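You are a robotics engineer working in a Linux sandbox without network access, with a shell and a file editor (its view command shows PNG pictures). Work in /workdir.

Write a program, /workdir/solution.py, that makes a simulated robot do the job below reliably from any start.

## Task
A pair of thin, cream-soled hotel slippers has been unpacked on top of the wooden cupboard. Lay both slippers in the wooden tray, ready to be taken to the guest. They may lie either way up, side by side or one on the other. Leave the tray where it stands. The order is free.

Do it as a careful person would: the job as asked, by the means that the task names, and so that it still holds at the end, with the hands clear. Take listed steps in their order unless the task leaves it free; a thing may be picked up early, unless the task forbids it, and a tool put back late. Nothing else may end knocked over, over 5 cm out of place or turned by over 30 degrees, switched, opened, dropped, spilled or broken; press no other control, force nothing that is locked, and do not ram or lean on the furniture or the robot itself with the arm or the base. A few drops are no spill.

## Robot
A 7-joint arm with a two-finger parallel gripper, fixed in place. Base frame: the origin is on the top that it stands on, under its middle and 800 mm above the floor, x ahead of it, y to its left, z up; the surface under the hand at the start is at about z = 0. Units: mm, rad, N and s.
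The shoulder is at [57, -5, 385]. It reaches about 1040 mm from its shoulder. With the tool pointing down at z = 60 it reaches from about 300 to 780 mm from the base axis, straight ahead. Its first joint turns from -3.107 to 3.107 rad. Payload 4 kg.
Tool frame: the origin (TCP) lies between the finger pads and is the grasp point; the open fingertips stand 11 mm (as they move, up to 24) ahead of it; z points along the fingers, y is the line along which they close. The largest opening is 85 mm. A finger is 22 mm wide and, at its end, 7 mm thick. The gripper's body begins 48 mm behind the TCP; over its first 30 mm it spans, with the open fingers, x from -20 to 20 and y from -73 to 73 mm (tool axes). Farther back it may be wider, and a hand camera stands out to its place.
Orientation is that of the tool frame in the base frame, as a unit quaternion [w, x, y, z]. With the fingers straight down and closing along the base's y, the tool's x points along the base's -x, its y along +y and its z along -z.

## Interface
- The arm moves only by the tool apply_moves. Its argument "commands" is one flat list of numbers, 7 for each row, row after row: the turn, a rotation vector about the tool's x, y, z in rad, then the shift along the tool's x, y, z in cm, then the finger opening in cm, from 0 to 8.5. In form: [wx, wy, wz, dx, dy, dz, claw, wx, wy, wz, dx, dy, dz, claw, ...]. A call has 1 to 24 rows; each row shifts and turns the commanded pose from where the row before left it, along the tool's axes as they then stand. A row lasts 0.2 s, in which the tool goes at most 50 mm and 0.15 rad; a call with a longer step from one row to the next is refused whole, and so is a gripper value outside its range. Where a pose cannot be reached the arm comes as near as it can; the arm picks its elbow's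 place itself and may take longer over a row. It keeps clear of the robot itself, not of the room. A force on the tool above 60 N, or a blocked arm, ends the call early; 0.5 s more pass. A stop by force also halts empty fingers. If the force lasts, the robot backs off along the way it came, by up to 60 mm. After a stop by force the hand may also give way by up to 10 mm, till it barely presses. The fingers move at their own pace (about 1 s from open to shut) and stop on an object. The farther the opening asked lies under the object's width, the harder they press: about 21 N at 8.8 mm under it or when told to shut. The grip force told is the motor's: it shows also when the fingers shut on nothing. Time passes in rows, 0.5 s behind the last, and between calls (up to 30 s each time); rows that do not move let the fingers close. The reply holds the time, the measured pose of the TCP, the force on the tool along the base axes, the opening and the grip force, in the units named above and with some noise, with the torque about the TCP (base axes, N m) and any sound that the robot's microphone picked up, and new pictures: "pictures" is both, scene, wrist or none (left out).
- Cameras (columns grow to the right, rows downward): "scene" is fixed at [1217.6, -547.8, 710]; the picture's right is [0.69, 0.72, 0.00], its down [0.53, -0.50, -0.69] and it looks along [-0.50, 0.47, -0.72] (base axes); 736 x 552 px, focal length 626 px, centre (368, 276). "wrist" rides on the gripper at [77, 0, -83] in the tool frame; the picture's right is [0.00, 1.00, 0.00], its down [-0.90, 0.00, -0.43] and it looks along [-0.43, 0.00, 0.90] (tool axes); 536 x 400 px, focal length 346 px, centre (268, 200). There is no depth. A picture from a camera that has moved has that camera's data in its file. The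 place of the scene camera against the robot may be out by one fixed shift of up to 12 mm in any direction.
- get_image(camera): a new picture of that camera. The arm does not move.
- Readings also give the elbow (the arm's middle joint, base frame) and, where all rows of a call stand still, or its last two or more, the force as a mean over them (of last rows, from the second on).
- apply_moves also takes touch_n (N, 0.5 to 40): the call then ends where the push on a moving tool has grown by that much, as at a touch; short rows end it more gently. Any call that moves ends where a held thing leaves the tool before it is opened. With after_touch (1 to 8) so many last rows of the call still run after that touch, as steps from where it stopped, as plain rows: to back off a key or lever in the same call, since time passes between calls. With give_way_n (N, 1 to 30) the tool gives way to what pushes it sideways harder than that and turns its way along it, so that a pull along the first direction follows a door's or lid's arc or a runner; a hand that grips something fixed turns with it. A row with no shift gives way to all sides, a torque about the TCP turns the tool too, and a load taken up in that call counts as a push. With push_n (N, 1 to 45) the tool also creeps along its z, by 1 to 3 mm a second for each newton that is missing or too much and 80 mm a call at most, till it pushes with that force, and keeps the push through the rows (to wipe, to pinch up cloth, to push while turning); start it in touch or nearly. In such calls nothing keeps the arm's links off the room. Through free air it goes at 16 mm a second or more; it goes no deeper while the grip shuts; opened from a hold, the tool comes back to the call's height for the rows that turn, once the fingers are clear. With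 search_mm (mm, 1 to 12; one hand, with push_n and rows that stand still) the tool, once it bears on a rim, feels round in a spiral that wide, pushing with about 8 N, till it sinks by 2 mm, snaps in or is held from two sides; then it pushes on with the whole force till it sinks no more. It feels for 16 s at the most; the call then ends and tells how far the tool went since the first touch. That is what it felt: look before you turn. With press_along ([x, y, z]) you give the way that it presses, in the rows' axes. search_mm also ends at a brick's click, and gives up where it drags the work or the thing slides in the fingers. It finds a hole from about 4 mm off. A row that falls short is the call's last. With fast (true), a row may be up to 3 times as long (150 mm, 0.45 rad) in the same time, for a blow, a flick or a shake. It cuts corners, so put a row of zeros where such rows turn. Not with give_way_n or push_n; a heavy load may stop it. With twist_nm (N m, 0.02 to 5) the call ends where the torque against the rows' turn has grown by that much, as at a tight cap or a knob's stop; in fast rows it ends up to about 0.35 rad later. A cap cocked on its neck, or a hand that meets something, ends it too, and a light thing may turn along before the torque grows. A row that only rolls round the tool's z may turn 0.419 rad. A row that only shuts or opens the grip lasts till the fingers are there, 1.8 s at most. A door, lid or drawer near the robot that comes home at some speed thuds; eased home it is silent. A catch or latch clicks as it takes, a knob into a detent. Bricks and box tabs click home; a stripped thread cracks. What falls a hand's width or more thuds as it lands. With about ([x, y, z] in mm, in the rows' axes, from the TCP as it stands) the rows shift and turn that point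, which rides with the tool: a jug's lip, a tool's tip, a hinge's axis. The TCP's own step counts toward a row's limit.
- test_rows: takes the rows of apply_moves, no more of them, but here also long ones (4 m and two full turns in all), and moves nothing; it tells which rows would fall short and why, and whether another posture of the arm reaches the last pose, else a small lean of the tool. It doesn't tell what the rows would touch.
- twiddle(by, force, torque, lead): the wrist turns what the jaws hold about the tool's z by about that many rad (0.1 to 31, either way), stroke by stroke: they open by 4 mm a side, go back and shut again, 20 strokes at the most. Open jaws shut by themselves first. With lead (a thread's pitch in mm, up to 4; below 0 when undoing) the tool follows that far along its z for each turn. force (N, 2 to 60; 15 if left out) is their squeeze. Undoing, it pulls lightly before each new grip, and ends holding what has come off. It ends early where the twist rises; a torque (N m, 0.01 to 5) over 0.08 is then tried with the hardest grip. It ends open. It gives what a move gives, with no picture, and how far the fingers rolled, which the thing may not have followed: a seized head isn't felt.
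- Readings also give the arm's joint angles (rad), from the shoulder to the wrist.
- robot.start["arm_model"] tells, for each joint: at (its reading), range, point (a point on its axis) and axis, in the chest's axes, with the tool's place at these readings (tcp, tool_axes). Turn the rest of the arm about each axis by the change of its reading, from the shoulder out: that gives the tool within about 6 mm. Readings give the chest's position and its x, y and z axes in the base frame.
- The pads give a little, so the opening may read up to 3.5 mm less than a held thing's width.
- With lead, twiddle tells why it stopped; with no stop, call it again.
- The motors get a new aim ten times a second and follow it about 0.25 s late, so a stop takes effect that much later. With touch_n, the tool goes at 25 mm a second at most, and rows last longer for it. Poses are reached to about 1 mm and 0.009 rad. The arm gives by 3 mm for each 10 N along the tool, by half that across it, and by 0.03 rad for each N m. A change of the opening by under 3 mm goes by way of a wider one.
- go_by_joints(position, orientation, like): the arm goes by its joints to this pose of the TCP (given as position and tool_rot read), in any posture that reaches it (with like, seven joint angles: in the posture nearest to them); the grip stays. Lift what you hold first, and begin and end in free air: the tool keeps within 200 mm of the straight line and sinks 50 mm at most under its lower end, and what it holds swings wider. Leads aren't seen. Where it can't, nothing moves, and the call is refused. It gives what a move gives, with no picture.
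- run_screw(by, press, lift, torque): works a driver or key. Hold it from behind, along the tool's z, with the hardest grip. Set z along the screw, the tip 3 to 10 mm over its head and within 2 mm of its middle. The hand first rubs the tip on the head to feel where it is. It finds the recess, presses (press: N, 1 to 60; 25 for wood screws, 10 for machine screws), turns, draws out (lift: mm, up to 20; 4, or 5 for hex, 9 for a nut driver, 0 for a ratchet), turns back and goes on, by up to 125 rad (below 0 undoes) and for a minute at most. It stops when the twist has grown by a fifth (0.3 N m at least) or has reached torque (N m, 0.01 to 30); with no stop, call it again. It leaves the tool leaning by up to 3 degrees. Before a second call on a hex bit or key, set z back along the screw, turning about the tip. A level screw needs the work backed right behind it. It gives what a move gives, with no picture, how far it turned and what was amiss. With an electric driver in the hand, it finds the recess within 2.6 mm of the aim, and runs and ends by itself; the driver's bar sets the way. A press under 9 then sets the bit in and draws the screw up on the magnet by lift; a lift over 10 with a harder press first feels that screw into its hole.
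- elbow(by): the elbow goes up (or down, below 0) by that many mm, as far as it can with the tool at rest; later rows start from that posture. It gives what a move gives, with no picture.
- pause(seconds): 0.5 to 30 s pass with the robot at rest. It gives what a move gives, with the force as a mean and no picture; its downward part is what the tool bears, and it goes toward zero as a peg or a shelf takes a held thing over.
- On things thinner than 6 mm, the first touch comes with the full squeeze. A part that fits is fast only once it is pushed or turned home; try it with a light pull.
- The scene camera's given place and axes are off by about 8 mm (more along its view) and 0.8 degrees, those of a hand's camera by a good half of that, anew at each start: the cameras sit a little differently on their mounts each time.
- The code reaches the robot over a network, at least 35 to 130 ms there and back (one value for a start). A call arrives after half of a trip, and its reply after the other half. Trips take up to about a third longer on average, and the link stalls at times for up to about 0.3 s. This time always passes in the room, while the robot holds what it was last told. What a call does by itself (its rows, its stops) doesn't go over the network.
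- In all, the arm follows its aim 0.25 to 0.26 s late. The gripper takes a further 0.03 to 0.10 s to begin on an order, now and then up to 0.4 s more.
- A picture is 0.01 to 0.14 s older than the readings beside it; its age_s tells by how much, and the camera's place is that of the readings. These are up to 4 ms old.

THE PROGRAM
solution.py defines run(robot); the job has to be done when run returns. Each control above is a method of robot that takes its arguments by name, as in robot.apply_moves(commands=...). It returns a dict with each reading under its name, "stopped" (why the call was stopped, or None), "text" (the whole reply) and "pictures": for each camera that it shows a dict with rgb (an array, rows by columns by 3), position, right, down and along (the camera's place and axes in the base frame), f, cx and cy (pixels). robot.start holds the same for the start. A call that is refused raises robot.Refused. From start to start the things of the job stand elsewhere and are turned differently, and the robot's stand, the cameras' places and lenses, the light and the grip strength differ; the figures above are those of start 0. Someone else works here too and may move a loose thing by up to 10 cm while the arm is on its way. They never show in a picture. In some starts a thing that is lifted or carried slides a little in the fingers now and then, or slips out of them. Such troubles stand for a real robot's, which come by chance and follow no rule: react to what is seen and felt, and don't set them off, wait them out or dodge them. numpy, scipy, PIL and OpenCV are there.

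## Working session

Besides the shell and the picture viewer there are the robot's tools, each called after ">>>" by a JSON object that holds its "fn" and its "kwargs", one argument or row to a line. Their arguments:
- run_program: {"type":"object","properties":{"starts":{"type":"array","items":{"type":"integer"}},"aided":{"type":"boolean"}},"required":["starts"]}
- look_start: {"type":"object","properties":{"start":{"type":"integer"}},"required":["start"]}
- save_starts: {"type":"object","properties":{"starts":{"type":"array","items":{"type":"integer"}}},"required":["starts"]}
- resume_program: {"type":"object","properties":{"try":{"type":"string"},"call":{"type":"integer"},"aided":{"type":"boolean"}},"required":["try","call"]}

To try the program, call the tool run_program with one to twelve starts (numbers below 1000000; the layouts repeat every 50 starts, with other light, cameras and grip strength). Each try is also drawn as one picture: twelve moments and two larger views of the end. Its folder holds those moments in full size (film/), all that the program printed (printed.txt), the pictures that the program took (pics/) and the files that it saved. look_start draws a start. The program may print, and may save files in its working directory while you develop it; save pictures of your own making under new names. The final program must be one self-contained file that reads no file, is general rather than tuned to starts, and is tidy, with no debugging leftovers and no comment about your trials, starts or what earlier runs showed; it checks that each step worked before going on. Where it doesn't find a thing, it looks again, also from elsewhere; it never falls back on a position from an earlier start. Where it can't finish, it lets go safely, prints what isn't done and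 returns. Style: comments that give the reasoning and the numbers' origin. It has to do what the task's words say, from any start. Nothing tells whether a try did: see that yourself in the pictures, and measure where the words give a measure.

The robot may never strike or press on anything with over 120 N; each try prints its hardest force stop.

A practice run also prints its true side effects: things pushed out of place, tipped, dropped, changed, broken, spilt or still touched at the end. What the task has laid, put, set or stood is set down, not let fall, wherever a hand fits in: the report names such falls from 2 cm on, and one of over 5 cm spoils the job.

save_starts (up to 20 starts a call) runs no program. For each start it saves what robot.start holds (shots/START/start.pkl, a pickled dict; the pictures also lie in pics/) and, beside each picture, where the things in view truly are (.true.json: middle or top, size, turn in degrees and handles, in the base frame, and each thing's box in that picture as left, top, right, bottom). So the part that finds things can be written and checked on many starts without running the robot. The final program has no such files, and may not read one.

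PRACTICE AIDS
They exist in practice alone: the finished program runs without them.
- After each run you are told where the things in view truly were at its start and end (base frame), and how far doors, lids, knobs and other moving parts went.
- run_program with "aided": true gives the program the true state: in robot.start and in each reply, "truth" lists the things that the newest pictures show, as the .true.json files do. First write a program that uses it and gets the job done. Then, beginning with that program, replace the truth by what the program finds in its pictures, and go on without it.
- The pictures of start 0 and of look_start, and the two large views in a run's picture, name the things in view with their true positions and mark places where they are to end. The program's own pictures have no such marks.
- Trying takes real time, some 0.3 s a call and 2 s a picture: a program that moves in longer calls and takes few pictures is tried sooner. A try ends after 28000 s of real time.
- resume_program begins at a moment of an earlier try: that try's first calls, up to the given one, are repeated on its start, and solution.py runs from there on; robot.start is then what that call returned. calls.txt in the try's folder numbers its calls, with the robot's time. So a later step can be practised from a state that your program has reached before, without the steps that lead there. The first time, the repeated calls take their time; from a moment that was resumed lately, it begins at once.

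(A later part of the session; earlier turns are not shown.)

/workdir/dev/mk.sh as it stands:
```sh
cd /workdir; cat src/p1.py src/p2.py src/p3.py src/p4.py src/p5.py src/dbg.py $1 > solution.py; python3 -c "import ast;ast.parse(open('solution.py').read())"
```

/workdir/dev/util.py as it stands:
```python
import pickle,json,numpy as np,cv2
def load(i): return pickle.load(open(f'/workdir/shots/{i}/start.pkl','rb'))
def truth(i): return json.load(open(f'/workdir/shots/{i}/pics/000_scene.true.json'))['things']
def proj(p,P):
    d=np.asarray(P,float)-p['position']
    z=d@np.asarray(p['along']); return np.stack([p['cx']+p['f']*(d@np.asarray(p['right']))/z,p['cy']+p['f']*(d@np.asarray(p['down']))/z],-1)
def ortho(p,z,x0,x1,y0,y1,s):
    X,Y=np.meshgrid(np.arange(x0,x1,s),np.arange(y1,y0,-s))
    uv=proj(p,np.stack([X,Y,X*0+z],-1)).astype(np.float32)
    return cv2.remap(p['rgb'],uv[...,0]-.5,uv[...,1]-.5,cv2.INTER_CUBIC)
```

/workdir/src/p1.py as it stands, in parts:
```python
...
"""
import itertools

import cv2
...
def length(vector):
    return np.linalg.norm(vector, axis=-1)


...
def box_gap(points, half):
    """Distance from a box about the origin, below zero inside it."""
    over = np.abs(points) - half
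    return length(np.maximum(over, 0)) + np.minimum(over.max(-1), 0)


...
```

```bash
cd /workdir && cat src/p3.py
```

```text
# ---------------------------------------------------------------- the hand and its reach

OPEN, TIPS = 85.0, 40.0         # openings: round a heel, and with both fingertips on a sole
HEEL_HOLD = -101.0              # the fingers' place along a slipper, where it has just become 85 mm wide
WEDGE = 22.0                    # they come down this much nearer the heel's end, where it is narrower
HOVER, CLEAR, CARRY = 100.0, 135.0, 165.0   # heights: over the tray, over the stand, and with a toe hanging 70 mm down
# Leaning toward the heel brings a heel close to the base within reach, and still holds well.
HOLDS = list(itertools.product(np.radians([0, -8, -15, -22, -28]), (0.0, np.pi)))
STROKE = 22.0                   # how far one pull takes a slipper that the tray stands on


def rotation(pose):
    """The tool's axes for a pose, or for each in an array of poses."""
    flat = pose.reshape(-1, 6)
    lean = Rotation.from_rotvec(flat[:, [5, 4, 3]] * [1, -1, 0]).as_matrix()
    turn = Rotation.from_rotvec(flat[:, 3:4] * [0, 0, 1]).as_matrix()
    return (lean @ turn * [1, -1, -1]).reshape(pose.shape[:-1] + (3, 3))


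def bearing(points):
    return heading(points[..., :2] - SHOULDER[:2])


def stretch(pose):
    """From the shoulder to the wrist; the elbow's range allows 244 to 735 mm."""
    return length(pose[..., :3] - WRIST_BACK * rotation(pose)[..., 2] - SHOULDER)


def in_reach(pose):
    return np.abs(stretch(pose) - 484) < 231


def leaned_into_reach(poses):
    """The poses with as little lean toward or away from the base added as brings them within reach."""
    poses = np.array(poses, float)
    for _ in range(30):
        distance = stretch(poses)
        step = 1.0 * (distance > 712) - (distance < 256)
        if not step.any():
            break
        poses[..., 4:] += np.radians(1.5) * step[..., None] * unit(bearing(poses))
    return poses


def raised(pose, z):
    return np.r_[pose[:2], max(pose[2], z), pose[3:]]


def moved(pose, shift=(0, 0), up=0.0):
    return pose + np.r_[shift, up, 0, 0, 0]


def on_tips(spot, turn, lean, gap, z):
    """The pose with the middle of the fingertips over a spot and their lowest corner at height z."""
    pose = np.concatenate([at_height(spot, 0), np.asarray(turn)[..., None], lean], -1)
    axes = rotation(pose)
    pose[..., :3] -= tip_ahead(gap) * axes[..., 2]
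    pose[..., 2] += z + np.abs(axes[..., 2, :2]) @ [10, gap / 2 + 5]
    return pose


def hand_points(gap):
    """Points on the fingers, body, wrist and cameras in the tool frame, from the data and from pictures."""
    tip, knuckle = tip_ahead(gap), 52 + gap / 4
    parts = [grid((-x, 0, x), (-outer, -inner, inner, outer), (z,)) for z, x, inner, outer in
             np.linspace((tip, 11, gap / 2, gap / 2 + 7), (-30, 15, gap / 2, knuckle - 8), 5)]
    parts.append(grid((-20, 0, 20), np.linspace(-knuckle, knuckle, 9), (-48, -78)))
    parts += [at_height(46 * unit(np.arange(8) * np.pi / 4), z) for z in (-85, -150, -230, -310)]
    parts.append(grid((55, 70, 85, 100), (-18, 18), (-66, -102)))
    parts.append(grid((82,), (-46, 0, 46), (-115, -160)))
    parts.append(grid((-58,), (-25, 0, 25), (-70, -115)))
    return np.vstack(parts)


HANDS = {gap: hand_points(gap) for gap in (OPEN, TIPS)}


def hand_at(pose, gap):
    return pose[..., None, :3] + HANDS[gap] @ np.swapaxes(rotation(pose), -1, -2)


def finger_spots(pose, gap):
    """The corners of both fingertips, seen from above."""
    corners = grid((-11, 11), (-gap / 2 - 7, -gap / 2, gap / 2, gap / 2 + 7), (tip_ahead(gap),))
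    return (pose[..., None, :3] + corners @ np.swapaxes(rotation(pose), -1, -2))[..., :2]


# ---------------------------------------------------------------- planning

class Layout:
    """Where things are, and what the hand can do among them."""

    def __init__(self, cupboard, tray, outside, inside):
        self.cupboard, self.tray, self.outside, self.inside = cupboard, tray, outside, inside
        self.tray_lift = THICKNESS if any(self.under_tray(lie) > 0 for lie in outside) else 0.0
        self.known_places = {}

    def under_tray(self, lie):
        """How deep a slipper reaches under the tray; below zero, its distance from the tray."""
        corners = sole_gap(lie, laid(CORNERS * TRAY_OUT, self.tray)).min()
        return -min(tray_gap(self.tray, laid(OUTLINE, lie)).min(), corners)

    def others(self, lie):
        return [other for other in self.outside if other is not lie]

    def tray_room(self, points):
        local = seen_from(self.tray, points)
        beside = np.abs(box_gap(local, (TRAY_OUT + TRAY_IN) / 2)) - 8
        top = np.where(np.abs(local[..., 0]) > TRAY_IN[0] - 15, rim_height(local[..., 1]), RIM) + self.tray_lift
        return np.maximum(beside, points[..., 2] - top).min(-1)

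    def fixed_room(self, points):
        """The least distance from the stand and the room's wall, less a margin."""
        foot = np.maximum(length(points[..., :2]) - FOOT_RADIUS, points[..., 2] - 45)
        column = length(points[..., :2] - SHOULDER[:2]) - COLUMN_RADIUS - 20
        return np.minimum.reduce([foot - 8, column, plate_gap(points) - 12, self.cupboard.wall_gap(points) - 5]).min(-1)

    def room(self, pose, gap):
        points = hand_at(pose, gap)
        return np.minimum(self.tray_room(points), self.fixed_room(points))

    def wound(self, pose):
        """The pose's heading taken round the way that the last joint can go.

        Near that joint's limit the arm helps with its elbow, which swings to the side against
        the turn. So the hand turns far only the way that takes the elbow off the room's wall.
        """
        side, pose = self.cupboard.wall_side, pose.copy()
        pose[..., 3] = bearing(pose) + side * (wrap(side * (pose[..., 3] - bearing(pose)) - 0.65) + 0.65)
        return pose

    @staticmethod
    def twist_cost(pose):
        return 25 * np.maximum(np.abs(pose[..., 3] - bearing(pose)) - 2.0, 0)

    def hold_pose(self, lie, hold, z=0.0):
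        """The hand round a slipper's heel. A hold is (lean toward the toe, camera's side from the toe)."""
        forward = unit(lie[..., 2])
        lean = np.asarray(hold[0])[..., None] * forward
        return self.wound(on_tips(lie[..., :2] + HEEL_HOLD * forward, lie[..., 2] + hold[1], lean, OPEN, z))

    def place(self, hold, start=None):
        """The best (cost, lie, pose) in which to lay down a slipper held so, or None."""
        if hold not in self.known_places:
            self.known_places[hold] = self.places(hold)
        cost, lies, poses = self.known_places[hold]
        if not len(cost):
            return None
        if start is not None:
            cost = cost + 5 * np.abs(poses[:, 3] - start[3]) + 0.02 * length(lies[:, :2] - start[:2])
        best = np.argmin(cost)
        return cost[best], lies[best], poses[best]

    def places(self, hold):
        lies = np.c_[laid(IN_TRAY[:, :2], self.tray), IN_TRAY[:, 2] + self.tray[2]]
        level = self.hold_pose(lies, hold, FLOOR)
        lean = leaned_into_reach(level)[:, 4:]
        poses = on_tips(lies[:, :2] + HEEL_HOLD * unit(lies[:, 2]), level[:, 3], lean, OPEN, FLOOR)
        # Leaning for reach tips the slipper, and what is tipped up falls when let go:
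        # 25 degrees leave its middle some 25 mm over the floor. It may not be tipped toe down.
        tipped = lean - level[:, 4:]
        toe_up = np.degrees((tipped * unit(lies[:, 2])).sum(-1))
        tipped = np.degrees(length(tipped))
        keep = (tipped < 28) & (toe_up > -4) & (stretch(poses) < 718)
        lies, poses, tipped, margin = lies[keep], poses[keep], tipped[keep], IN_TRAY[keep, 3]
        if not len(lies):
            return [], lies, poses
        # Where the knuckles would meet the rim, the hand stops a little higher.
        higher = np.clip(7 - self.room(poses, OPEN), 0, 8)
        poses[:, 2] += higher
        room = self.room(poses, OPEN)
        cost = (tipped + 2.5 * np.maximum(tipped - 12, 0) + 1.5 * np.maximum(32 - margin, 0)
                + np.maximum(20 - room, 0) + 2 * higher + self.twist_cost(poses))
        for other in self.inside:
            cost = cost + 25 * (sole_gap(other, laid(OUTLINE * 0.8, lies)) < 0).mean(-1)
        return cost[room > 6], lies[room > 6], poses[room > 6]

    def picks(self, lie, others, spare=0.0):
        """The ways to take up a slipper as it lies and lay it in the tray, as (cost, hold), best first."""
        outline = laid(OUTLINE, lie)
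        heel = outline[OUTLINE[:, 0] < -60]
        lanes = laid(grid(np.linspace(HEEL_HOLD - WEDGE - 11, HEEL_HOLD + 11, 4), (-50, 0, 50)), lie)
        if (self.under_tray(lie) > 6 or plate_gap(heel).min() < 4 + spare
                or self.cupboard.edge_gap(lie[:2] + HEEL_HOLD * unit(lie[2])) < spare - 15
                or any(sole_gap(other, lanes).min() < 3 + spare for other in others)):
            return []
        poses = self.hold_pose(np.tile(lie, (len(HOLDS), 1)), np.array(HOLDS).T)
        ways = np.stack([poses] + [moved(poses, -WEDGE * unit(lie[2]), up) for up in (0, 40, 88)], 1)
        usable = (np.abs(stretch(ways) - 484) < 230 - spare).all(-1)
        usable[usable] = self.room(ways[usable], OPEN).min(-1) > 3 + spare
        found = []
        for hold, pose in itertools.compress(zip(HOLDS, poses), usable):
            place = self.place(hold, pose)
            if place:
                found.append((place[0] + self.twist_cost(pose) - 0.6 * np.degrees(hold[0]), hold))
        return sorted(found)

    def pressing(self, spots, turns, z=THICKNESS):
        """Poses with both fingertips on a sole, leaning about the line between them where reach calls for it."""
        leans = np.radians([0, 5, -5, 10, -10, 15, -15, 20, -20, 25, -25, 30, -30])
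        tried = on_tips(np.repeat(spots[:, None], len(leans), 1), np.repeat(turns[:, None], len(leans), 1),
                        leans[:, None] * unit(turns)[:, None], TIPS, z)
        return tried[np.arange(len(spots)), np.argmax(in_reach(tried) & in_reach(tried + [0, 0, 50, 0, 0, 0]), 1)]

    def slipper_room(self, lies):
        """How far slippers that lie so are from the stand's foot and the wall, and from tipping off the edge."""
        outlines = laid(OUTLINE, lies)
        return np.minimum.reduce([length(outlines).min(-1) - FOOT_RADIUS, self.cupboard.wall_gap(outlines).min(-1) + 5,
                                  self.cupboard.edge_gap(lies) - 45, self.cupboard.edge_gap(outlines).min(-1) + 75])

    def slide_poses(self, lies, others, z=THICKNESS):
        """The best (cost, poses) for two fingertips that take a slipper through these lies, or None."""
        found = []
        for along, turn in itertools.product((0, 40, -40, 85, -85), np.arange(4) * np.pi / 2):
            poses = self.pressing(lies[:, :2] + along * unit(lies[:, 2]), lies[:, 2] + turn, z)
            middle = poses[len(poses) // 2]
            poses[:, 3] += self.wound(middle)[3] - middle[3]
            spots = finger_spots(poses, TIPS)
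            if (not in_reach(poses).all() or np.abs(self.wound(poses)[:, 3] - poses[:, 3]).max() > 1
                    or np.abs(np.diff(poses[:, 4:], axis=0)).max() > 0.3 or self.cupboard.edge_gap(spots).min() < 5
                    or any(sole_gap(other, spots[0]).min() < 0 for other in others)
                    or self.room(np.vstack([poses, raised(poses[0], 70), raised(poses[-1], 70)]), TIPS).min() < 5):
                continue
            found.append((0.1 * abs(along) + 60 * length(poses[:, 4:]).max() + self.twist_cost(poses).max(), poses))
        return min(found, key=lambda option: option[0], default=None)

    def slides(self, lie, limit=np.inf):
        """Slides that leave a slipper ready to be picked up, as (cost with the pick, poses), best first."""
        others = self.others(lie)
        changes = grid(np.arange(-150, 211, 30), np.arange(-150, 151, 30), np.radians(np.arange(-180, 181, 15)))
        changes[:, :2] = turned(changes[:, :2], self.cupboard.angle)
        paths = lie + changes[:, None] * np.linspace(0, 1, 11)[:, None]
        outlines = laid(OUTLINE, paths)
        # On the way it may come no nearer to anything than it is, unless there is room to spare.
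        room = np.minimum(self.slipper_room(paths), tray_gap(self.tray, outlines).min(-1))
        keep = (room.min(-1) > min(room[0, 0] - 1, 8)) & (room[:, -1] > 8)
        cost = 15 + 0.1 * length(changes[:, :2]) + 12 * np.abs(changes[:, 2]) + 0.3 * np.maximum(30 - room[:, -1], 0)
        for other in others:
            cost += 3 * np.maximum(-sole_gap(other, outlines[:, 1:]).min(-1), 0).mean(-1)
        least = min((place[0] for place in map(self.place, HOLDS) if place), default=np.inf)
        found = []
        for index in np.flatnonzero(keep)[np.argsort(cost[keep])][:400]:
            if cost[index] + least >= limit:
                break
            picks = self.picks(paths[index, -1], others, spare=8)
            if picks and cost[index] + picks[0][0] < limit:
                way = self.slide_poses(paths[index], others)
                if way and cost[index] + picks[0][0] + way[0] < limit:
                    found.insert(0, (cost[index] + picks[0][0] + way[0], way[1]))
                    limit = found[0][0] - 5
        return found

    def pulls(self, lie):
        """Ways to inch a slipper out from under the tray, as (cost, stop, strokes), best first.

        The fingertips press beside the tray's wall and pull; the tray comes along. They lift and
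        go back to `stop`, which puts the tray back, while the slipper stays. Each stroke is a
        pair of poses; it may also swing the free end round the held one, past the stand's foot.
        """
        body = laid(np.vstack([OUTLINE * scale for scale in (1, 0.6, 0.2)]), lie)
        depth = tray_gap(self.tray, body)
        pinch = body[depth <= max(depth.min(), 0)].mean(0)
        found = []
        for direction, aside in itertools.product(self.tray[2] + np.radians(np.arange(0, 360, 15)), range(-48, 49, 8)):
            out = unit(direction)
            if out @ (lie[:2] - pinch) < 0.3 * length(lie[:2] - pinch):
                continue
            spots = pinch + aside * unit(direction + np.pi / 2) + np.arange(160, -10, -1.0)[:, None] * out
            spots = spots[np.abs(tray_gap(self.tray, spots) - 20) < 25]
            if not len(spots):
                continue
            poses = self.wound(self.pressing(spots, np.full(len(spots), direction + np.pi), THICKNESS + 6))
            stop = poses[np.argmax(self.tray_room(hand_at(poses, TIPS)) < 0)]
            spot = finger_spots(stop, TIPS).mean(0)
            # A push that meets the wall askew would slide along it.
            square = (tray_gap(self.tray, spot + out) - tray_gap(self.tray, spot))
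            if square < 0.8 or sole_gap(lie, finger_spots(stop, TIPS)).max() > 4:
                continue
            for swing in np.radians([0, 4, -4, 8, -8, 12, -12]):
                option = self.strokes(lie, pinch, spot + 3 * out, stop[3], swing)
                if option:
                    found.append((option[0] + 0.4 * abs(aside) + 60 * (1 - square), stop, option[1]))
        return sorted(found, key=lambda option: option[0])

    def strokes(self, lie, pinch, spot, turn, swing):
        others, pull = self.others(lie), -STROKE * unit(turn)
        poses = self.pressing(np.array([spot, pinch + pull + turned(spot - pinch, swing)]), np.array([turn, turn + swing]))
        spots = finger_spots(poses, TIPS)
        if (not in_reach(poses).all() or self.fixed_room(hand_at(poses, TIPS)).min() < 0
                or self.cupboard.edge_gap(spots).min() < 0 or any(sole_gap(other, spots[0]).min() < 0 for other in others)):
            return None
        cost, usable = self.twist_cost(poses[0]), 0
        for count in range(10):
            if sole_gap(lie, spots[0]).max() <= 4 and usable == count:
                usable += 1
            lie = np.r_[pinch + pull + turned(lie[:2] - pinch, swing), lie[2] + swing]
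            cost += 8 + 20 * abs(swing) + 1.5 * max(8 - self.slipper_room(lie), 0) + 6 * (usable <= count)
            cost += sum(0.5 * max(-sole_gap(other, laid(OUTLINE, lie)).min(), 0) for other in others)
            if self.under_tray(lie) < -8:
                return (cost, [poses] * min(usable, 3)) if usable else None
        return None


def lies_in_tray():
    """Lies in the tray's own frame that fit between its walls, each with its margin."""
    lies = grid(np.arange(-120, 121, 12), np.arange(-60, 61, 10), np.radians(np.arange(0, 360, 7.5)))
    margin = -box_gap(laid(OUTLINE, lies), TRAY_IN).max(-1)
    return np.c_[lies, margin][margin > 11]


IN_TRAY = lies_in_tray()
```

```bash
cd /workdir && cat src/p4.py src/dbg.py
```

```text
# ---------------------------------------------------------------- moving

class Setback(Exception):
    """A step did not go as planned; the job goes on from a fresh look."""


class Arm:
    """Moves the hand through poses and checks that it gets there."""

    def __init__(self, robot):
        self.robot, self.reply, self.opening = robot, robot.start, OPEN
        # The last joint tells which way round the hand is wound.
        self.aim = self.measured(bearing(np.array(self.reply["position"])) + self.reply["joint angles"][6])

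    def measured(self, near):
        axes = tool_axes(self.reply)
        sideways = length(axes[:2, 2])
        lean = axes[:2, 2] / max(sideways, 1e-9) * np.arctan2(sideways, -axes[2, 2])
        upright = Rotation.from_rotvec([-lean[1], lean[0], 0]).apply(axes[:, 0])
        return np.r_[self.reply["position"], near + wrap(heading(upright) - near), lean]

    def take_stock(self):
        """In free air: count on from where the hand is, so that the next move makes up for what it is off."""
        self.aim = self.measured(self.aim[3])

    def steps(self, poses, stride, turn):
        """The poses after each row on the way through these; a pose given twice is a row at rest."""
        result, here = [], self.aim
        for pose in poses:
            change = pose - here
            count = int(max(length(change[:3]) / stride, length(change[3:]) / turn)) + 1
            result += list(np.linspace(here, pose, count + 1)[1:])
            here = pose
        return result

    def rows(self, steps):
        poses = np.array([self.aim, *steps])
        axes = Rotation.from_matrix(rotation(poses))
        back = axes[:-1].inv()
        return np.c_[(back * axes[1:]).as_rotvec(), back.apply(np.diff(poses[:, :3], axis=0)) / 10,
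                     np.full(len(steps), self.opening / 10)].ravel().tolist()

    def can(self, poses):
        """Whether the robot finds that it can follow these poses without meeting itself or a limit."""
        steps = self.steps(poses, 400, 0.9)
        return len(steps) > 24 or not self.robot.test_rows(commands=self.rows(steps)).get("would fall short")

    def go(self, *poses, stride=46.0, turn=0.14, holding=False, **options):
        """Returns whether a touch ended the move early; any other early end is a Setback."""
        steps = self.steps(poses, stride, turn)
        while steps:
            now, steps = steps[:24], steps[24:]
            self.reply = self.robot.apply_moves(commands=self.rows(now), **options)
            before, self.aim = self.aim, now[-1]
            stopped = self.reply["stopped"] or ""
            if stopped or "out of reach" in self.reply["text"]:
                "as much as was" in stopped or trace("   stop:", stopped or self.reply["text"][self.reply["text"].find("out of reach"):][:150])
                self.aim = self.measured((before[3] + now[-1][3]) / 2)
                if "as much as was asked" in stopped:
                    return True
                if "left the tool" not in stopped or holding:
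                    raise Setback(stopped or "a pose was out of reach")
                # Fingertips that leave a sole count as losing it. Nothing is amiss: go on from the nearest row.
                nearest = np.argmin([length((step - self.aim) * [1, 1, 1, 100, 100, 100]) for step in now])
                steps = self.steps([now[min(nearest + 1, len(now) - 1)]], stride, turn) + now[nearest + 2:] + steps
        if holding and not self.holds():
            raise Setback("the slipper slipped out")
        return False

    def grip(self, opening):
        self.opening = opening
        self.reply = self.robot.apply_moves(commands=self.rows([self.aim]))

    def holds(self):
        """The squeeze takes a heel from 85 to between 71 and 79 mm."""
        return 58 < self.reply["finger_gap"] < 83.5 and self.reply["grip_force"] > 5

    def straighten(self):
        """Bring the elbow back on top if it has swung aside, where the room's wall may be."""
        if abs(self.reply["joint angles"][2]) > 0.3:
            self.reply = self.robot.elbow(by=150)
            self.take_stock()


def view_pose(spot, height):
    """The pose that shows a spot from this height, a little above the picture's middle, clear of the fingers."""
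    turn = bearing(spot)
    for lean in np.radians(np.arange(0, 50, 2.5)):
        pose = np.r_[spot + unit(turn) * height * np.tan(np.radians(20.5) - lean), height, turn, lean * unit(turn)]
        pose[:3] -= rotation(pose) @ [77, 0, -83]
        if stretch(pose) < 680:
            break
    return pose



np.set_printoptions(precision=1, suppress=True, linewidth=200)
LOG = []
def trace(*a):
    print(*a)
def trace_layout(job, views, tray, outside, inside):
    f = lambda l: '(%.0f %.0f %.0f)' % (l[0], l[1], np.degrees(wrap(l[2])))
    print('t %.0f q' % job.arm.reply['t'], np.array(job.arm.reply['joint angles']), 'tray', f(tray), 'out', *map(f, outside), 'in', *map(f, inside))
    LOG.append(0)
    ims = []
    for v in views[:2]:
        im = np.uint8(255 * (v.rgb / 255) ** .7).copy()
        cv2.polylines(im, [cv2.convexHull(np.int32(v.project(tray_body(tray))))], True, (255, 255, 0), 1)
        for S, z in ((outside, 10.5), (inside, 19.5)):
            for s in S:
                cv2.polylines(im, [np.int32(v.project(at_height(laid(SOLE, s), z)) * 16)], True, (255, 0, 255), 1, shift=4)
        ims.append(im)
    cv2.imwrite('s%02d.jpg' % len(LOG), np.hstack(ims)[:, :, ::-1])
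```

```bash
cd /workdir && cat src/p5.py; cat dev/tp.py
```

```text
# ---------------------------------------------------------------- the job

class Job:
    def __init__(self, robot):
        self.robot, self.arm = robot, Arm(robot)
        self.shift, self.white = np.zeros(3), None
        self.cupboard = self.tray = None
        self.laid_down = 0
        self.failed = []

    # ---- getting about

    def open_space(self, pose, margin=135.0):
        """A pose nearby where the hand can turn right round: clear of the stand, the column and the wall."""
        pose = raised(pose, CLEAR)
        pose[:2] += unit(bearing(pose)) * max(300 - length(pose[:2] - SHOULDER[:2]), 0)
        pose[:2] -= self.cupboard.across * self.cupboard.wall_side * max(margin - self.cupboard.wall_gap(pose), 0)
        return leaned_into_reach(pose)

    def route(self, target, margin=135.0):
        here = self.arm.aim
        way = [leaned_into_reach(raised(here, HOVER))]
        if length(target[:2] - here[:2]) > 60 or abs(target[3] - here[3]) > 0.4:
            way += [self.open_space(here, margin), self.open_space(target, margin)]
        return way + [target]

    def travel(self, target, then=(), margin=135.0):
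        """Go there over everything, but only if the poses that are to follow can be reached too."""
        if not self.arm.can(self.route(target, margin) + list(then)):
            raise Setback("the arm can't get there")
        self.arm.go(*self.route(target, margin), target)
        self.arm.take_stock()

    # ---- looking

    def picture(self, camera):
        reply = self.robot.get_image(camera=camera)
        return {**self.arm.reply, **reply}

    def look(self):
        return View(self.picture("wrist"), "wrist", self.shift, self.white)

    def look_at(self, spot, height, margin=135.0):
        self.arm.go(*self.route(view_pose(spot, height), margin))
        self.arm.straighten()
        self.arm.go(view_pose(spot, height), view_pose(spot, height))
        self.arm.take_stock()
        return self.picture("wrist")

    def get_bearings(self):
        """Find the cupboard and the tray: roughly with the fixed camera, then from above with the hand's."""
        start = self.robot.start
        scene = View(start, "scene")
        self.cupboard = Cupboard([scene], heading(scene.eye - scene.axes[2] * scene.eye[2] / scene.axes[2, 2]))
        self.tray = find_tray(self.cupboard, [scene])
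        # That camera places the wall only to some 40 mm, so the first moves keep well off it.
        spots = [(self.cupboard.along * 355, 435), (self.cupboard.along * 750 if self.tray is None else self.tray[:2], 520)]
        replies = [self.look_at(spot, height, margin=190) for spot, height in spots]
        self.shift = camera_shift([View(reply, "wrist") for reply in replies])
        self.white = View(replies[0], "wrist", self.shift).white
        views = [View(reply, "wrist", self.shift, self.white) for reply in replies]
        self.cupboard = Cupboard(views, self.cupboard.angle)
        return views

    def overview(self):
        spots = [(self.cupboard.spot(355), 435), (self.tray[:2], 520)]
        spots.sort(key=lambda spot: length(spot[0] - self.arm.aim[:2]))
        return [View(self.look_at(*spot), "wrist", self.shift, self.white) for spot in spots]

    def survey(self, views):
        """The layout in these pictures; where something is missing, more are taken along the cupboard."""
        for distance in (600, 850, 1050, 420, None):
            tray = find_tray(self.cupboard, views)
            if tray is not None:
                self.tray = tray
                outside, inside = (find_slippers(self.cupboard, views, tray, within) for within in (False, True))
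                # One slipper may hide the other in the tray.
                if len(outside) + max(len(inside), self.laid_down if inside else 0) >= 2 or distance is None:
                    trace_layout(self, views, tray, outside, inside)
                    return Layout(self.cupboard, tray, outside, inside)
            if distance:
                views = views + [View(self.look_at(self.cupboard.spot(distance), 470), "wrist", self.shift, self.white)]
        return None

    def look_closely(self, layout, lie, steps):
        """The slipper's state in a picture from just over it; a Setback if it no longer lies as surveyed."""
        view = self.look()
        images = [slipper_evidence(self.cupboard, view, layout.tray)]
        for other in layout.others(lie):
            images = without([view], images, np.r_[other, THICKNESS, 0])
        state = fit_slipper([view], images, [np.r_[lie, THICKNESS, 0]], steps)
        sole = view.sample(images[0], sole_at(np.vstack([OUTLINE * 0.85, OUTLINE * 0.4]), state))
        trace("   close", state[:2] - lie[:2], "z %.0f sole %.0f/%.0f" % (state[3], sole.sum(), np.abs(sole).sum()))
        if length(state[:2] - lie[:2]) > 30 or sole.sum() < max(0.7 * np.abs(sole).sum(), 3):
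            raise Setback("the slipper is not where it was")
        return view, state

    def tray_from_afar(self):
        return find_tray(self.cupboard, [View(self.picture("scene"), "scene")])

    # ---- picking up and laying down

    def pick_and_lay(self, layout, lie, hold):
        afar = self.tray_from_afar()
        lie = self.pick(layout, lie, hold)
        self.lift(lie)
        for _ in range(3):
            place = layout.place(hold, self.arm.aim)
            if place is None:
                raise Setback("there is no way into the tray")
            _, goal, pose = place
            self.carry(hold, lie, goal, pose)
            lie, now = goal, self.tray_from_afar()
            if afar is None or now is None:
                break
            # The fixed camera tells well enough by how much someone has moved the tray meanwhile.
            change = np.r_[now[:2] - afar[:2], wrap(2 * (now[2] - afar[2])) / 2]
            trace("   tray change", change * [1, 1, 57])
            if length(change * [1, 1, 200]) < 18:
                break
            afar, self.tray = now, layout.tray + change
            layout = Layout(self.cupboard, self.tray, [], [other + change for other in layout.inside])
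        self.lay(layout, goal, pose)

    def pick(self, layout, lie, hold):
        arm, forward = self.arm, unit(lie[2])
        pose = layout.hold_pose(lie, hold)
        entry = moved(pose, -WEDGE * forward)
        self.travel(raised(entry, HOVER), then=[entry, pose])
        _, state = self.look_closely(layout, lie, (2, 2, 0, 2, 0))
        # A heel that stands up off the top is taken where it is, with the middle of the pads.
        pose = moved(pose, state[:2] - lie[:2], max(state[3] - 30, 0))
        entry = moved(pose, -WEDGE * forward)
        arm.go(raised(entry, HOVER))
        if arm.go(moved(entry, up=16), touch_n=6):
            raise Setback("the hand met something over the heel")
        arm.take_stock()
        arm.go(moved(entry, up=14), moved(entry, up=14))
        arm.go(moved(entry, up=1), stride=3.5, touch_n=6)
        trace("   down", arm.measured(arm.aim[3])[:3] - entry[:3], arm.reply["contact_force"])
        if arm.reply["position"][2] > entry[2] + 5 and arm.reply["contact_force"][2] > 2:
            raise Setback("a finger came down on the slipper")
        # Sliding up the heel's taper centres the slipper between the fingers.
        arm.go(moved(pose, up=1), moved(pose, up=-1), stride=5)
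        arm.grip(0)
        trace("   gap", arm.reply["finger_gap"], arm.reply["grip_force"], arm.reply["contact_force"])
        if not arm.holds():
            raise Setback("the fingers did not catch the heel")
        arm.go(moved(pose, up=22), stride=6, holding=True)
        return state[:3]

    def lift(self, lie):
        """Up to carrying height; a toe under the stand's plate is drawn out before it leaves the top."""
        low = raised(self.arm.aim, HOVER)
        away = unit(heading(lie[:2] - np.clip(lie[:2], PLATE_LOW[:2], PLATE_HIGH[:2])))
        short = max(20 - plate_gap(laid(OUTLINE[OUTLINE[:, 0] > 0], lie)).min(), 0)
        out = moved(low, away * short)
        self.arm.go(*leaned_into_reach([low, out, raised(out, CARRY)]), stride=22, holding=True)
        lie[:2] += away * short

    def carry(self, hold, lie, goal, pose):
        """The slipper turns about its own middle, over the middle of the top, so a slip leaves it up here."""
        arm, cupboard = self.arm, self.cupboard
        turn = pose[3] - arm.aim[3]
        way = [lie, np.r_[goal[:2], lie[2] + turn]]
        if abs(turn) > 0.5:
            middle = cupboard.spot(np.clip((lie[:2] + goal[:2]) @ cupboard.along / 2, 430, 600))
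            way[1:1] = [np.r_[middle, lie[2] + share * turn] for share in (0.1, 0.9)]
        lies = np.vstack([np.linspace(a, b, int(max(length(b[:2] - a[:2]) / 30, abs(b[2] - a[2]) / 0.13)) + 2)[1:]
                          for a, b in zip(way, way[1:])])
        forward = unit(lies[:, 2])
        poses = on_tips(lies[:, :2] + HEEL_HOLD * forward, arm.aim[3] + lies[:, 2] - lie[2], hold[0] * forward, OPEN, 0)
        poses[:, 2] = CARRY
        arm.go(*leaned_into_reach(poses), leaned_into_reach(raised(pose, CARRY)), holding=True)
        arm.take_stock()

    def lay(self, layout, goal, pose):
        arm = self.arm
        arm.go(*leaned_into_reach([raised(pose, HOVER)]), stride=25, holding=True)
        # The shut fingertips stand 4 mm farther out than the open ones that the pose is for.
        touched = arm.go(moved(pose, up=6), stride=5, touch_n=3, holding=True)
        trace("   laid", arm.measured(arm.aim[3])[:3] - pose[:3], touched, arm.reply["contact_force"], arm.reply["finger_gap"])
        if arm.reply["position"][2] > pose[2] + 32:
            arm.go(raised(pose, HOVER), stride=20)
        if touched:
            arm.go(moved(arm.aim, up=2))
        for _ in range(3):
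            low = arm.aim
            arm.grip(OPEN)
            # Backing toward the heel's narrow end frees a slipper that is wedged between the open fingers.
            back = moved(low, -14 * unit(goal[2]), 2)
            back = back if layout.room(back, OPEN) > 3 else low
            arm.go(back, moved(back, up=28), stride=7)
            arm.grip(60)
            if arm.reply["finger_gap"] < 64:
                break
            trace("   still held")
            arm.go(low, stride=5, touch_n=3)
        arm.grip(OPEN)
        self.laid_down += 1

    # ---- sliding

    def press(self, pose, force):
        """Down onto the sole, then on by what the arm gives under that force (2.3 N a mm).

        Returns the height, against the planned pose, at which the fingertips touch.
        """
        arm = self.arm
        if not arm.go(moved(pose, up=14), touch_n=4):
            arm.take_stock()
            arm.go(moved(pose, up=-9), stride=2, touch_n=4)
        level = arm.reply["position"][2] - pose[2]
        trace("   press level %.1f" % level, arm.reply["contact_force"])
        if not -8.5 < level < 14:
            raise Setback("the fingertips did not find the sole")
        arm.go(moved(pose, up=level - force / 2.3))
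        return level

    def slide(self, layout, lie, poses):
        arm = self.arm
        self.travel(leaned_into_reach(raised(poses[0], HOVER + 10)), then=poses[::2])
        self.look_closely(layout, lie, (2, 2, 0, 0, 0))
        arm.grip(TIPS)
        level = self.press(poses[0], 9)
        arm.go(*[moved(pose, up=level - 9 / 2.3) for pose in poses], stride=9, turn=0.07)
        trace("   slid", arm.reply["contact_force"], arm.measured(arm.aim[3])[:3] - arm.aim[:3])
        arm.go(moved(poses[-1], up=level + 30), stride=8)

    def pull(self, layout, lie, stop, strokes):
        arm = self.arm
        out = -unit(stop[3])
        # From here the camera looks straight down the tray's wall, whatever height that is lifted to.
        self.travel(leaned_into_reach(raised(moved(stop, 40 * out), HOVER + 30)), then=[raised(stop, HOVER), *strokes[0]])
        view, _ = self.look_closely(layout, lie, (2, 2, 0, 0, 0))
        tray = fit_tray([view], layout.tray, layout.tray_lift, (2, 2, 0))
        change = tray[:2] - layout.tray[:2]
        trace("   tray close", change)
        if length(change) > 18:
            raise Setback("the tray is not where it was")
        arm.grip(TIPS)
        arm.go(leaned_into_reach(raised(moved(strokes[0][0], change + 5 * out), HOVER + 10)))
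        level = None
        for start, end in strokes:
            start, end = moved(start, change), moved(end, change)
            if level is None:
                level = self.press(moved(start, 3 * out), 0)
            # At 16 N the fingers' hold on the sole is well over the pinch; the arm gives 8 mm sideways.
            arm.go(moved(start, out, level), moved(start, out, level - 7), moved(end, 8 * out, level - 7), stride=6)
            trace("   pulled", arm.reply["contact_force"], arm.measured(arm.aim[3])[:3] - arm.aim[:3])
            arm.go(moved(end, 4 * out, level + 7), stride=5)
            arm.go(moved(start, -4 * out, level + 7), moved(start, -4 * out, level + 7), stride=5)
            trace("   back", arm.reply["contact_force"])
            arm.go(moved(start, 2 * out, level + 7))
        arm.go(moved(arm.aim, 6 * out))

    # ---- deciding

    def options(self, layout):
        """What can be done next, as (step, slipper, details), the most direct first."""
        picks = sorted(((cost, hold, i) for i, lie in enumerate(layout.outside)
                        for cost, hold in layout.picks(lie, layout.others(lie))))
        free = [lie for lie in layout.outside if layout.under_tray(lie) <= 6]

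        def slides(lies, limit):
            found = [(cost, lie, poses) for lie in lies for cost, poses in layout.slides(lie, limit)]
            return [(self.slide, lie, (poses,)) for _, lie, poses in sorted(found, key=lambda option: option[0])]

        if picks:
            yield from slides([layout.outside[picks[0][2]]], picks[0][0] - 15)
            yield from ((self.pick_and_lay, layout.outside[i], (hold,)) for _, hold, i in picks)
        yield from slides(free, np.inf)
        pulls = [(*option, lie) for lie in layout.outside if layout.under_tray(lie) > 0 for option in layout.pulls(lie)]
        for _, stop, strokes, lie in sorted(pulls, key=lambda option: option[0]):
            yield self.pull, lie, (stop, strokes)

    def advance(self, layout):
        """Do the first step that the arm can reach and that has not failed twice on the slipper as it lies."""
        for step, lie, details in itertools.islice(self.options(layout), 40):
            mark = np.r_[lie * [1, 1, 100], 100 * np.ravel(details[0])[:6]]
            if sum(name == step.__name__ and length(mark - old) < 2500 and length(mark[:3] - old[:3]) < 15
                   for name, old in self.failed) >= 2:
                continue
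            trace(step.__name__, lie * [1, 1, 57.3], np.ravel(details[0])[:6] * 1.0)
            before = self.arm.aim
            try:
                step(layout, lie, *details)
            except Setback as setback:
                print(f"{step.__name__}: {setback}")
                if self.arm.aim is before:
                    continue
                self.failed.append((step.__name__, mark))
            self.withdraw()
            return True
        return False

    def withdraw(self):
        arm = self.arm
        if arm.opening == 0:
            if arm.holds():
                arm.go(np.r_[arm.aim[:2], 15, arm.aim[3:]], stride=5, touch_n=3)
            arm.grip(OPEN)
        arm.go(leaned_into_reach(raised(arm.aim, HOVER + 10)), stride=25)
        arm.take_stock()
        if arm.opening != OPEN:
            arm.grip(OPEN)

    def run(self):
        layout = self.survey(self.get_bearings())
        for _ in range(24):
            if layout is None or not layout.outside or not self.advance(layout):
                break
            layout = self.survey(self.overview())
        if layout is None:
            print("Not done: the tray was not found.")
        elif layout.outside:
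            print(f"Not done: {len(layout.outside)} slipper(s) still outside the tray.")
        else:
            print("Both slippers lie in the tray.")


def run(robot):
    Job(robot).run()
import sys,time; sys.path.insert(0,'dev')
exec(open('src/p1.py').read()+open('src/p2.py').read()+open('src/p3.py').read())
from util import truth
import json
np.set_printoptions(precision=0,suppress=True,linewidth=200)
def tl(t):
    c=np.array(t['corners']); d=[np.linalg.norm(c[i]-c[(i+1)%4]) for i in range(4)]
    i=int(np.argmin(d)); heel=(c[i]+c[(i+1)%4])/2; toe=(c[(i+2)%4]+c[(i+3)%4])/2
    return np.r_[(heel+toe)[:2]/2,heading(toe-heel)]
def world(i):
    T=truth(i); T=T+json.load(open(f'shots/{i}/pics/000_wrist.true.json'))['things']
    S=[]
    for t in T:
        if 'slipper' in t['name'] and not any(length(s[:2]-tl(t)[:2])<5 for s in S): S.append(tl(t))
    t=[t for t in T if 'tea' in t['name']][0]; tray=np.r_[t['top'][:2],np.radians(t['yaw'])]
    c=Cupboard.__new__(Cupboard); c.angle=np.pi/2 if i==24 else 0.; c.along,c.across=unit(c.angle),unit(c.angle+np.pi/2); c.wall_side=1
    d=[t for t in T if 'drawer' in t['name']]
    off=(np.array(d[0]['centre'][:2])@c.across-3) if d else (0 if max(s[1] for s in S)>85 else -50)
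    c.right,c.left=-138+off,278+off; c.middle=(c.left+c.right)/2
    return c,tray,S
def f(l): return '(%d %d %d)'%(l[0],l[1],np.degrees(wrap(l[2])))
def apply(lie,a,b):
    pa,pb=[finger_spots(x,TIPS).mean(0) for x in(a,b)]; d=b[3]-a[3]
    return np.r_[pb+turned(lie[:2]-pa,d),lie[2]+d]
if __name__=='__main__':
  print(len(IN_TRAY))
  for i in map(int,sys.argv[1:]) if sys.argv[1:] else range(50):
    c,tray,S=world(i); I=[]; out=f'{i}: '; t0=time.time()
    for _ in range(14):
        if not S: break
        L=Layout(c,tray,S,I)
        P=[(p[0],k) for k,s in enumerate(S) for p in [L.picks(s,L.others(s))] if p]
        lim=min(P)[0][0]-15 if P else np.inf
        D=[(o[0],k,o[1]) for k,s in enumerate(S) if L.under_tray(s)<=6 and (not P or k==min(P)[1]) for o in L.slides(s,lim)[:1]]
        if P and not D:
            (cost,h),k=min(P); _,lie,pose=L.place(h,L.hold_pose(S[k],h)); g=L.hold_pose(S[k],h)
            out+='pick %d/%s c%d rho%.1f>%.1f tip%d; '%(np.degrees(h[0]),'H' if h[1] else 'T',cost,g[3]-bearing(g),pose[3]-bearing(pose),np.degrees(length(pose[4:]-h[0]*unit(lie[2])))); I.append(lie); S.pop(k); continue
        if D:
            cost,k,poses=min(D,key=lambda o:o[0]); n=apply(S[k],poses[0],poses[-1]); out+='slide c%d %s>%s; '%(cost,f(S[k]),f(n)); S[k]=n; continue
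        R=[(o[0],k,o[2]) for k,s in enumerate(S) if L.under_tray(s)>6 for o in L.pulls(s)[:1]]
        if R:
            cost,k,st=min(R,key=lambda o:o[0]); out+='pull%d c%d x%d sw%d; '%(k,cost,len(st),np.degrees(st[0][1,3]-st[0][0,3]))
            for a,b in st: S[k]=apply(S[k],a,b)
            continue
        out+='STUCK '+' '.join(f(s)+'u%d'%L.under_tray(s) for s in S); break
    print(out,'%.0fs'%(time.time()-t0),flush=True)
```

```bash
cd /workdir && python3 - <<'E'
import re
p=open('src/p1.py').read()
p=p.replace('''    return np.linalg.norm(vector, axis=-1)
''','''    return np.sqrt(np.einsum("...i,...i", vector, vector))
''')
p=p.replace('''    return length(np.maximum(over, 0)) + np.minimum(over.max(-1), 0)
''','''    return length(np.maximum(over, 0)) + np.minimum(functools.reduce(np.maximum, np.moveaxis(over, -1, 0)), 0)
''')
p=p.replace('import itertools\n','import functools\nimport itertools\n')
open('src/p1.py','w').write(p)
E
time python3 dev/tp.py 0 6 12 21 47
```

```text
1138
0: pick 0/H c26 rho-0.2>2.0 tip7; slide c56 (300 -80 8)>(420 -110 8); pick 0/T c29 rho0.6>-0.6 tip0;  6s
6: pick -22/T c27 rho0.5>-1.2 tip0; pull0 c24 x3 sw0; pick 0/H c23 rho-0.2>1.2 tip0;  6s
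12: pick 0/T c59 rho2.9>-0.1 tip10; slide c63 (350 -30 8)>(440 -30 8); pick 0/T c39 rho0.3>-0.2 tip12;  5s
21: pick -22/T c22 rho-0.1>-0.5 tip0; pull0 c26 x3 sw0; pick 0/H c17 rho-0.3>-0.2 tip0;  5s
47: slide c59 (258 -35 11)>(288 -65 -3); pick -28/T c25 rho0.4>-0.6 tip0; slide c70 (191 103 158)>(251 43 128); pick 0/H c17 rho-0.8>-0.7 tip0;  8s
real	0m31.206s
user	0m28.792s
sys	0m1.731s
```

```bash
cd /workdir && sh dev/mk.sh && wc -l solution.py
```

```text
1153 solution.py
```

>>> {"fn": "run_program", "kwargs": {
  "starts": [23,6,0,12]
}}

```text
start 23: the program ran to its end; ended at 107 s after 64 calls; force stops 0; side effects: none; picture: runs/015_start23/film.png
truly, at the start (base frame, mm): grey-edged slipper middle [362.0, -28.0, 6.0]; tea tray top [688.0, 68.0, 9.0], turned 87.0 degrees; grey-edged slipper middle [358.0, 119.0, 6.0]; wooden tray middle [688.0, 68.0, 31.0], turned 87.0 degrees
truly, at the end (base frame, mm): grey-edged slipper middle [707.0, 111.0, 22.0]; tea tray top [688.0, 68.0, 9.0], turned 87.0 degrees; grey-edged slipper middle [670.0, 19.0, 15.0]; wooden tray middle [688.0, 68.0, 31.0], turned 87.0 degrees
truly, parts that move: top amenity cupboard drawer slides from 0 (shut) to 308 (open) mm: 0 at the start, 0 to 0 on the way, 0 at the end; middle amenity cupboard drawer slides from 0 (shut) to 308 (open) mm: 0 at the start, 0 to 0 on the way, 0 at the end; left amenity cupboard door turns from 0 (shut) to 108 (open) degrees: 0 at the start, 0 to 0 on the way, 0 at the end
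t 11 q [ 0.   0.6 -0.2  0.9  0.1  1.3 -0.1] tray (685 65 87) out (366 116 -177) (348 -33 8) in
pick_and_lay [366.  115.8 182.6] [0.  3.1]
   close [3.6 3.5] z 11 sole 75/75
   down [-0.4 -0.2  1. ] [0.1, -0.1, 0.0]
   gap 77.7 19.3 [-0.4, 0.2, 9.7]
   tray change [0. 0. 0.]
   laid [ 1.1 -0.3  8.3] False [-0.2, 0.2, -0.3] 75.5
t 58 q [-0.1  0.3 -0.4  1.7  0.1  1.1 -0.1] tray (685 65 87) out (349 -34 8) in (670 25 -108)
pick_and_lay [348.8 -33.9   8.2] [-0.4  0. ]
   close [2.2 3.5] z 8 sole 12/12
   down [-0.2  0.3  0.4] [-0.4, -0.2, -0.7]
   gap 79.3 19.9 [0.5, 0.7, 9.4]
   tray change [0. 0. 0.]
   laid [ 2.4 -1.5 13.2] True [0.6, -0.7, 1.7] 76.3
t 107 q [ 0.1  0.3 -0.2  1.8  0.1  1.1 -0.1] tray (685 65 87) out in (705 98 95) (670 24 -108)
Both slippers lie in the tray.

start 6: the program ran to its end; ended at 151 s after 92 calls; force stops 0; side effects: none; picture: runs/015_start6/film.png
truly, at the start (base frame, mm): grey-edged slipper middle [326.0, -36.0, 6.0]; tea tray top [600.0, 39.0, 13.0], turned 104.0 degrees; grey-edged slipper middle [329.0, 125.0, 6.0]; wooden tray middle [600.0, 39.0, 35.0], turned 104.0 degrees; top amenity cupboard drawer middle [550.0, 3.0, -170.0], slid to 0.0 (shut 0.0, open 308.0)
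truly, at the end (base frame, mm): grey-edged slipper middle [616.0, 20.0, 15.0]; tea tray top [599.0, 36.0, 9.0], turned 104.0 degrees; grey-edged slipper middle [559.0, 75.0, 23.0]; wooden tray middle [599.0, 36.0, 31.0], turned 104.0 degrees
truly, parts that move: top amenity cupboard drawer slides from 0 (shut) to 308 (open) mm: 0 at the start, 0 to 0 on the way, 0 at the end; left amenity cupboard door turns from 0 (shut) to 108 (open) degrees: 0 at the start, 0 to 0 on the way, 0 at the end; middle amenity cupboard drawer slides from 0 (shut) to 308 (open) mm: 0 at the start, 0 to 0 on the way, 0 at the end
t 11 q [ 0.2  0.6  0.1  0.9 -0.1  1.5  0. ] tray (600 42 104) out (319 -38 9) (340 126 -170) in
pick_and_lay [318.6 -37.5   8.9] [-0.4  0. ]
   close [-2.   0.1] z 9 sole 12/12
   down [-0.5 -0.4  1.6] [-0.5, -0.1, 0.4]
   gap 75.5 31.2 [1.3, 2.1, 12.9]
   tray change [ 0.3 -0.2  0. ]
   laid [ 0.4  0.1 10.8] True [0.7, 0.1, 0.5] 70.1
t 58 q [ 0.3  0.2  0.1  1.8 -0.   1.1  0. ] tray (601 42 104) out (339 126 -170) in (612 31 -53)
pull [339.5 126.2 190.5] [418.1 137.8  37.5   0.2   0.    0. ]
   close [-1.9  0.2] z 10 sole 86/86
   tray close [ 0.2 -3.2]
   press level -3.2 [0.7, 0.7, 2.2]
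   pulled [9.4, 0.5, 15.6] [10.9  2.7  6.6]
   back [-2.9, -0.7, 2.0]
   pulled [9.0, 1.5, 13.4] [10.3  2.6  6.6]
   back [-3.6, 0.3, 1.2]
   pulled [8.6, 2.0, 13.5] [8.1 2.4 6.9]
   back [-3.1, -0.2, 1.0]
t 103 q [ 0.1  0.6  0.1  0.9 -0.1  1.5  0. ] tray (601 37 105) out (286 114 -173) in (610 28 -51)
pick_and_lay [286.2 114.4 187. ] [-0.1  3.1]
   close [0.  0.9] z 10 sole 50/50
   down [-0.8 -0.5  0.2] [-0.2, 0.3, 0.3]
   gap 75.4 32.9 [-0.8, 0.3, 13.8]
   tray change [ 1.1 -0.5 -0.1]
   laid [ 0.9  0.2 13.2] True [-0.7, 0.7, 1.2] 71.5
t 150 q [ 0.3  0.2  0.1  1.8 -0.   1.1  0. ] tray (601 38 105) out in (561 66 104) (612 28 -52)
Both slippers lie in the tray.

start 0: the program ran to its end; ended at 154 s after 84 calls; force stops 0; side effects: none; picture: runs/015_start0/film.png
truly, at the start (base frame, mm): grey-edged slipper middle [312.0, -78.0, 6.0]; tea tray top [879.0, 2.0, 9.0], turned 136.0 degrees; grey-edged slipper middle [308.0, 69.0, 6.0]; wooden tray middle [879.0, 2.0, 31.0], turned 136.0 degrees; top amenity cupboard drawer middle [500.0, -46.0, -170.0], slid to 0.0 (shut 0.0, open 308.0)
truly, at the end (base frame, mm): grey-edged slipper middle [882.0, 11.0, 23.0]; tea tray top [879.0, 2.0, 9.0], turned 135.0 degrees; grey-edged slipper middle [865.0, -12.0, 15.0]
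truly, parts that move: top amenity cupboard drawer slides from 0 (shut) to 308 (open) mm: 0 at the start, 0 to 0 on the way, 0 at the end; middle amenity cupboard drawer slides from 0 (shut) to 308 (open) mm: 0 at the start, 0 to 0 on the way, 0 at the end
t 14 q [-0.1  0.8 -0.2  0.8  0.2  1.1 -0.1] tray (876 2 136) out (316 69 -177) (300 -80 8) in
pick_and_lay [316.2  69.  182.8] [0.  3.1]
   close [3.5 0.8] z 10 sole 76/76
   down [-0.7  1.6  1.7] [-0.8, 0.0, 0.0]
   gap 76.4 19.7 [-0.3, -0.7, 6.9]
   tray change [ 0.3 -0.7 -0.1]
   laid [-0.2 -0.4  5.6] False [1.2, 0.9, -0.3] 74.1
t 69 q [-0.1  0.2 -0.2  1.8  0.   1.1 -0.1] tray (876 2 136) out (300 -81 8) in (857 -5 -60)
slide [300.  -80.6   8.1] [300.  -80.6  31.5   0.1   0.    0. ]
   close [-0.1  0.1] z 10 sole 85/85
   press level -0.2 [-0.5, -0.6, 2.2]
   slid [-3.0, 1.1, 9.2] [-2.5  0.2  3. ]
   stop: stopped in row 3: the held thing left the tool; the commanded pose is now the measured one
t 104 q [-0.   0.7 -0.1  1.   0.1  1.  -0.1] tray (876 3 135) out (418 -110 8) in (857 -4 -60)
pick_and_lay [ 417.7 -109.8    8. ] [0. 0.]
   close [1.8 0. ] z 10 sole 26/26
   down [-1.  -0.   0.6] [0.6, -1.7, 0.3]
   gap 79.0 19.5 [-1.0, -0.4, 10.6]
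   tray change [ 0.5 -0.5 -0.1]
   laid [0.4 1.1 9.8] True [0.4, 0.6, 1.4] 76.3
t 154 q [ 0.   0.2 -0.   1.8  0.   1.1  0. ] tray (875 2 135) out in (871 14 -22) (857 -4 -60)
Both slippers lie in the tray.

start 12: the program ran to its end; ended at 143 s after 81 calls; force stops 0; side effects: none; picture: runs/015_start12/film.png
truly, at the start (base frame, mm): grey-edged slipper middle [362.0, -28.0, 6.0]; tea tray top [952.0, 40.0, 9.0], turned -5.0 degrees; grey-edged slipper middle [358.0, 119.0, 6.0]
truly, at the end (base frame, mm): grey-edged slipper middle [957.0, 51.0, 25.0]; tea tray top [952.0, 40.0, 9.0], turned -5.0 degrees; grey-edged slipper middle [951.0, 37.0, 15.0]
t 12 q [-0.   0.8 -0.2  0.8  0.2  1.  -0.1] tray (955 38 175) out (372 115 -177) (354 -33 8) in
pick_and_lay [371.7 114.7 182.7] [0. 0.]
   close [-4.2  6.4] z 8 sole 26/26
   down [0.8 1.9 1. ] [0.3, 0.1, 0.0]
   gap 77.6 23.0 [-0.4, 0.6, 9.2]
   tray change [ 0.  -0.2  0. ]
   laid [-1.3 -1.7  5.2] False [-0.4, -0.5, 0.1] 74.8
t 65 q [ 0.   0.3 -0.2  1.8  0.1  1.1 -0.1] tray (955 37 175) out (354 -32 7) in (944 30 12)
slide [354.  -32.4   7.5] [354.  -32.4  31.5   0.1   0.    0. ]
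   close [0.  1.6] z 10 sole 85/85
   press level 0.0 [-0.9, 0.9, 2.8]
   slid [-5.5, -0.5, 11.1] [-3.2 -0.5  2.9]
t 96 q [-0.   0.7 -0.1  0.9  0.1  0.9 -0. ] tray (955 37 175) out (441 -33 7) in (944 30 12)
pick_and_lay [441.2 -32.9   6.9] [0. 0.]
   close [1.1 1.2] z 12 sole 28/28
   down [ 0.9 -0.4  0.8] [-0.8, 0.5, 0.5]
   gap 76.7 23.8 [-1.2, 0.2, 11.5]
   tray change [ 0.3 -0.2  0. ]
   laid [-0.5 -1.6  9.5] True [-0.7, -0.1, 2.0] 70.0
t 143 q [ 0.1  0.3 -0.2  1.8  0.1  1.1 -0.1] tray (955 37 175) out in (951 46 9)
Both slippers lie in the tray.
```

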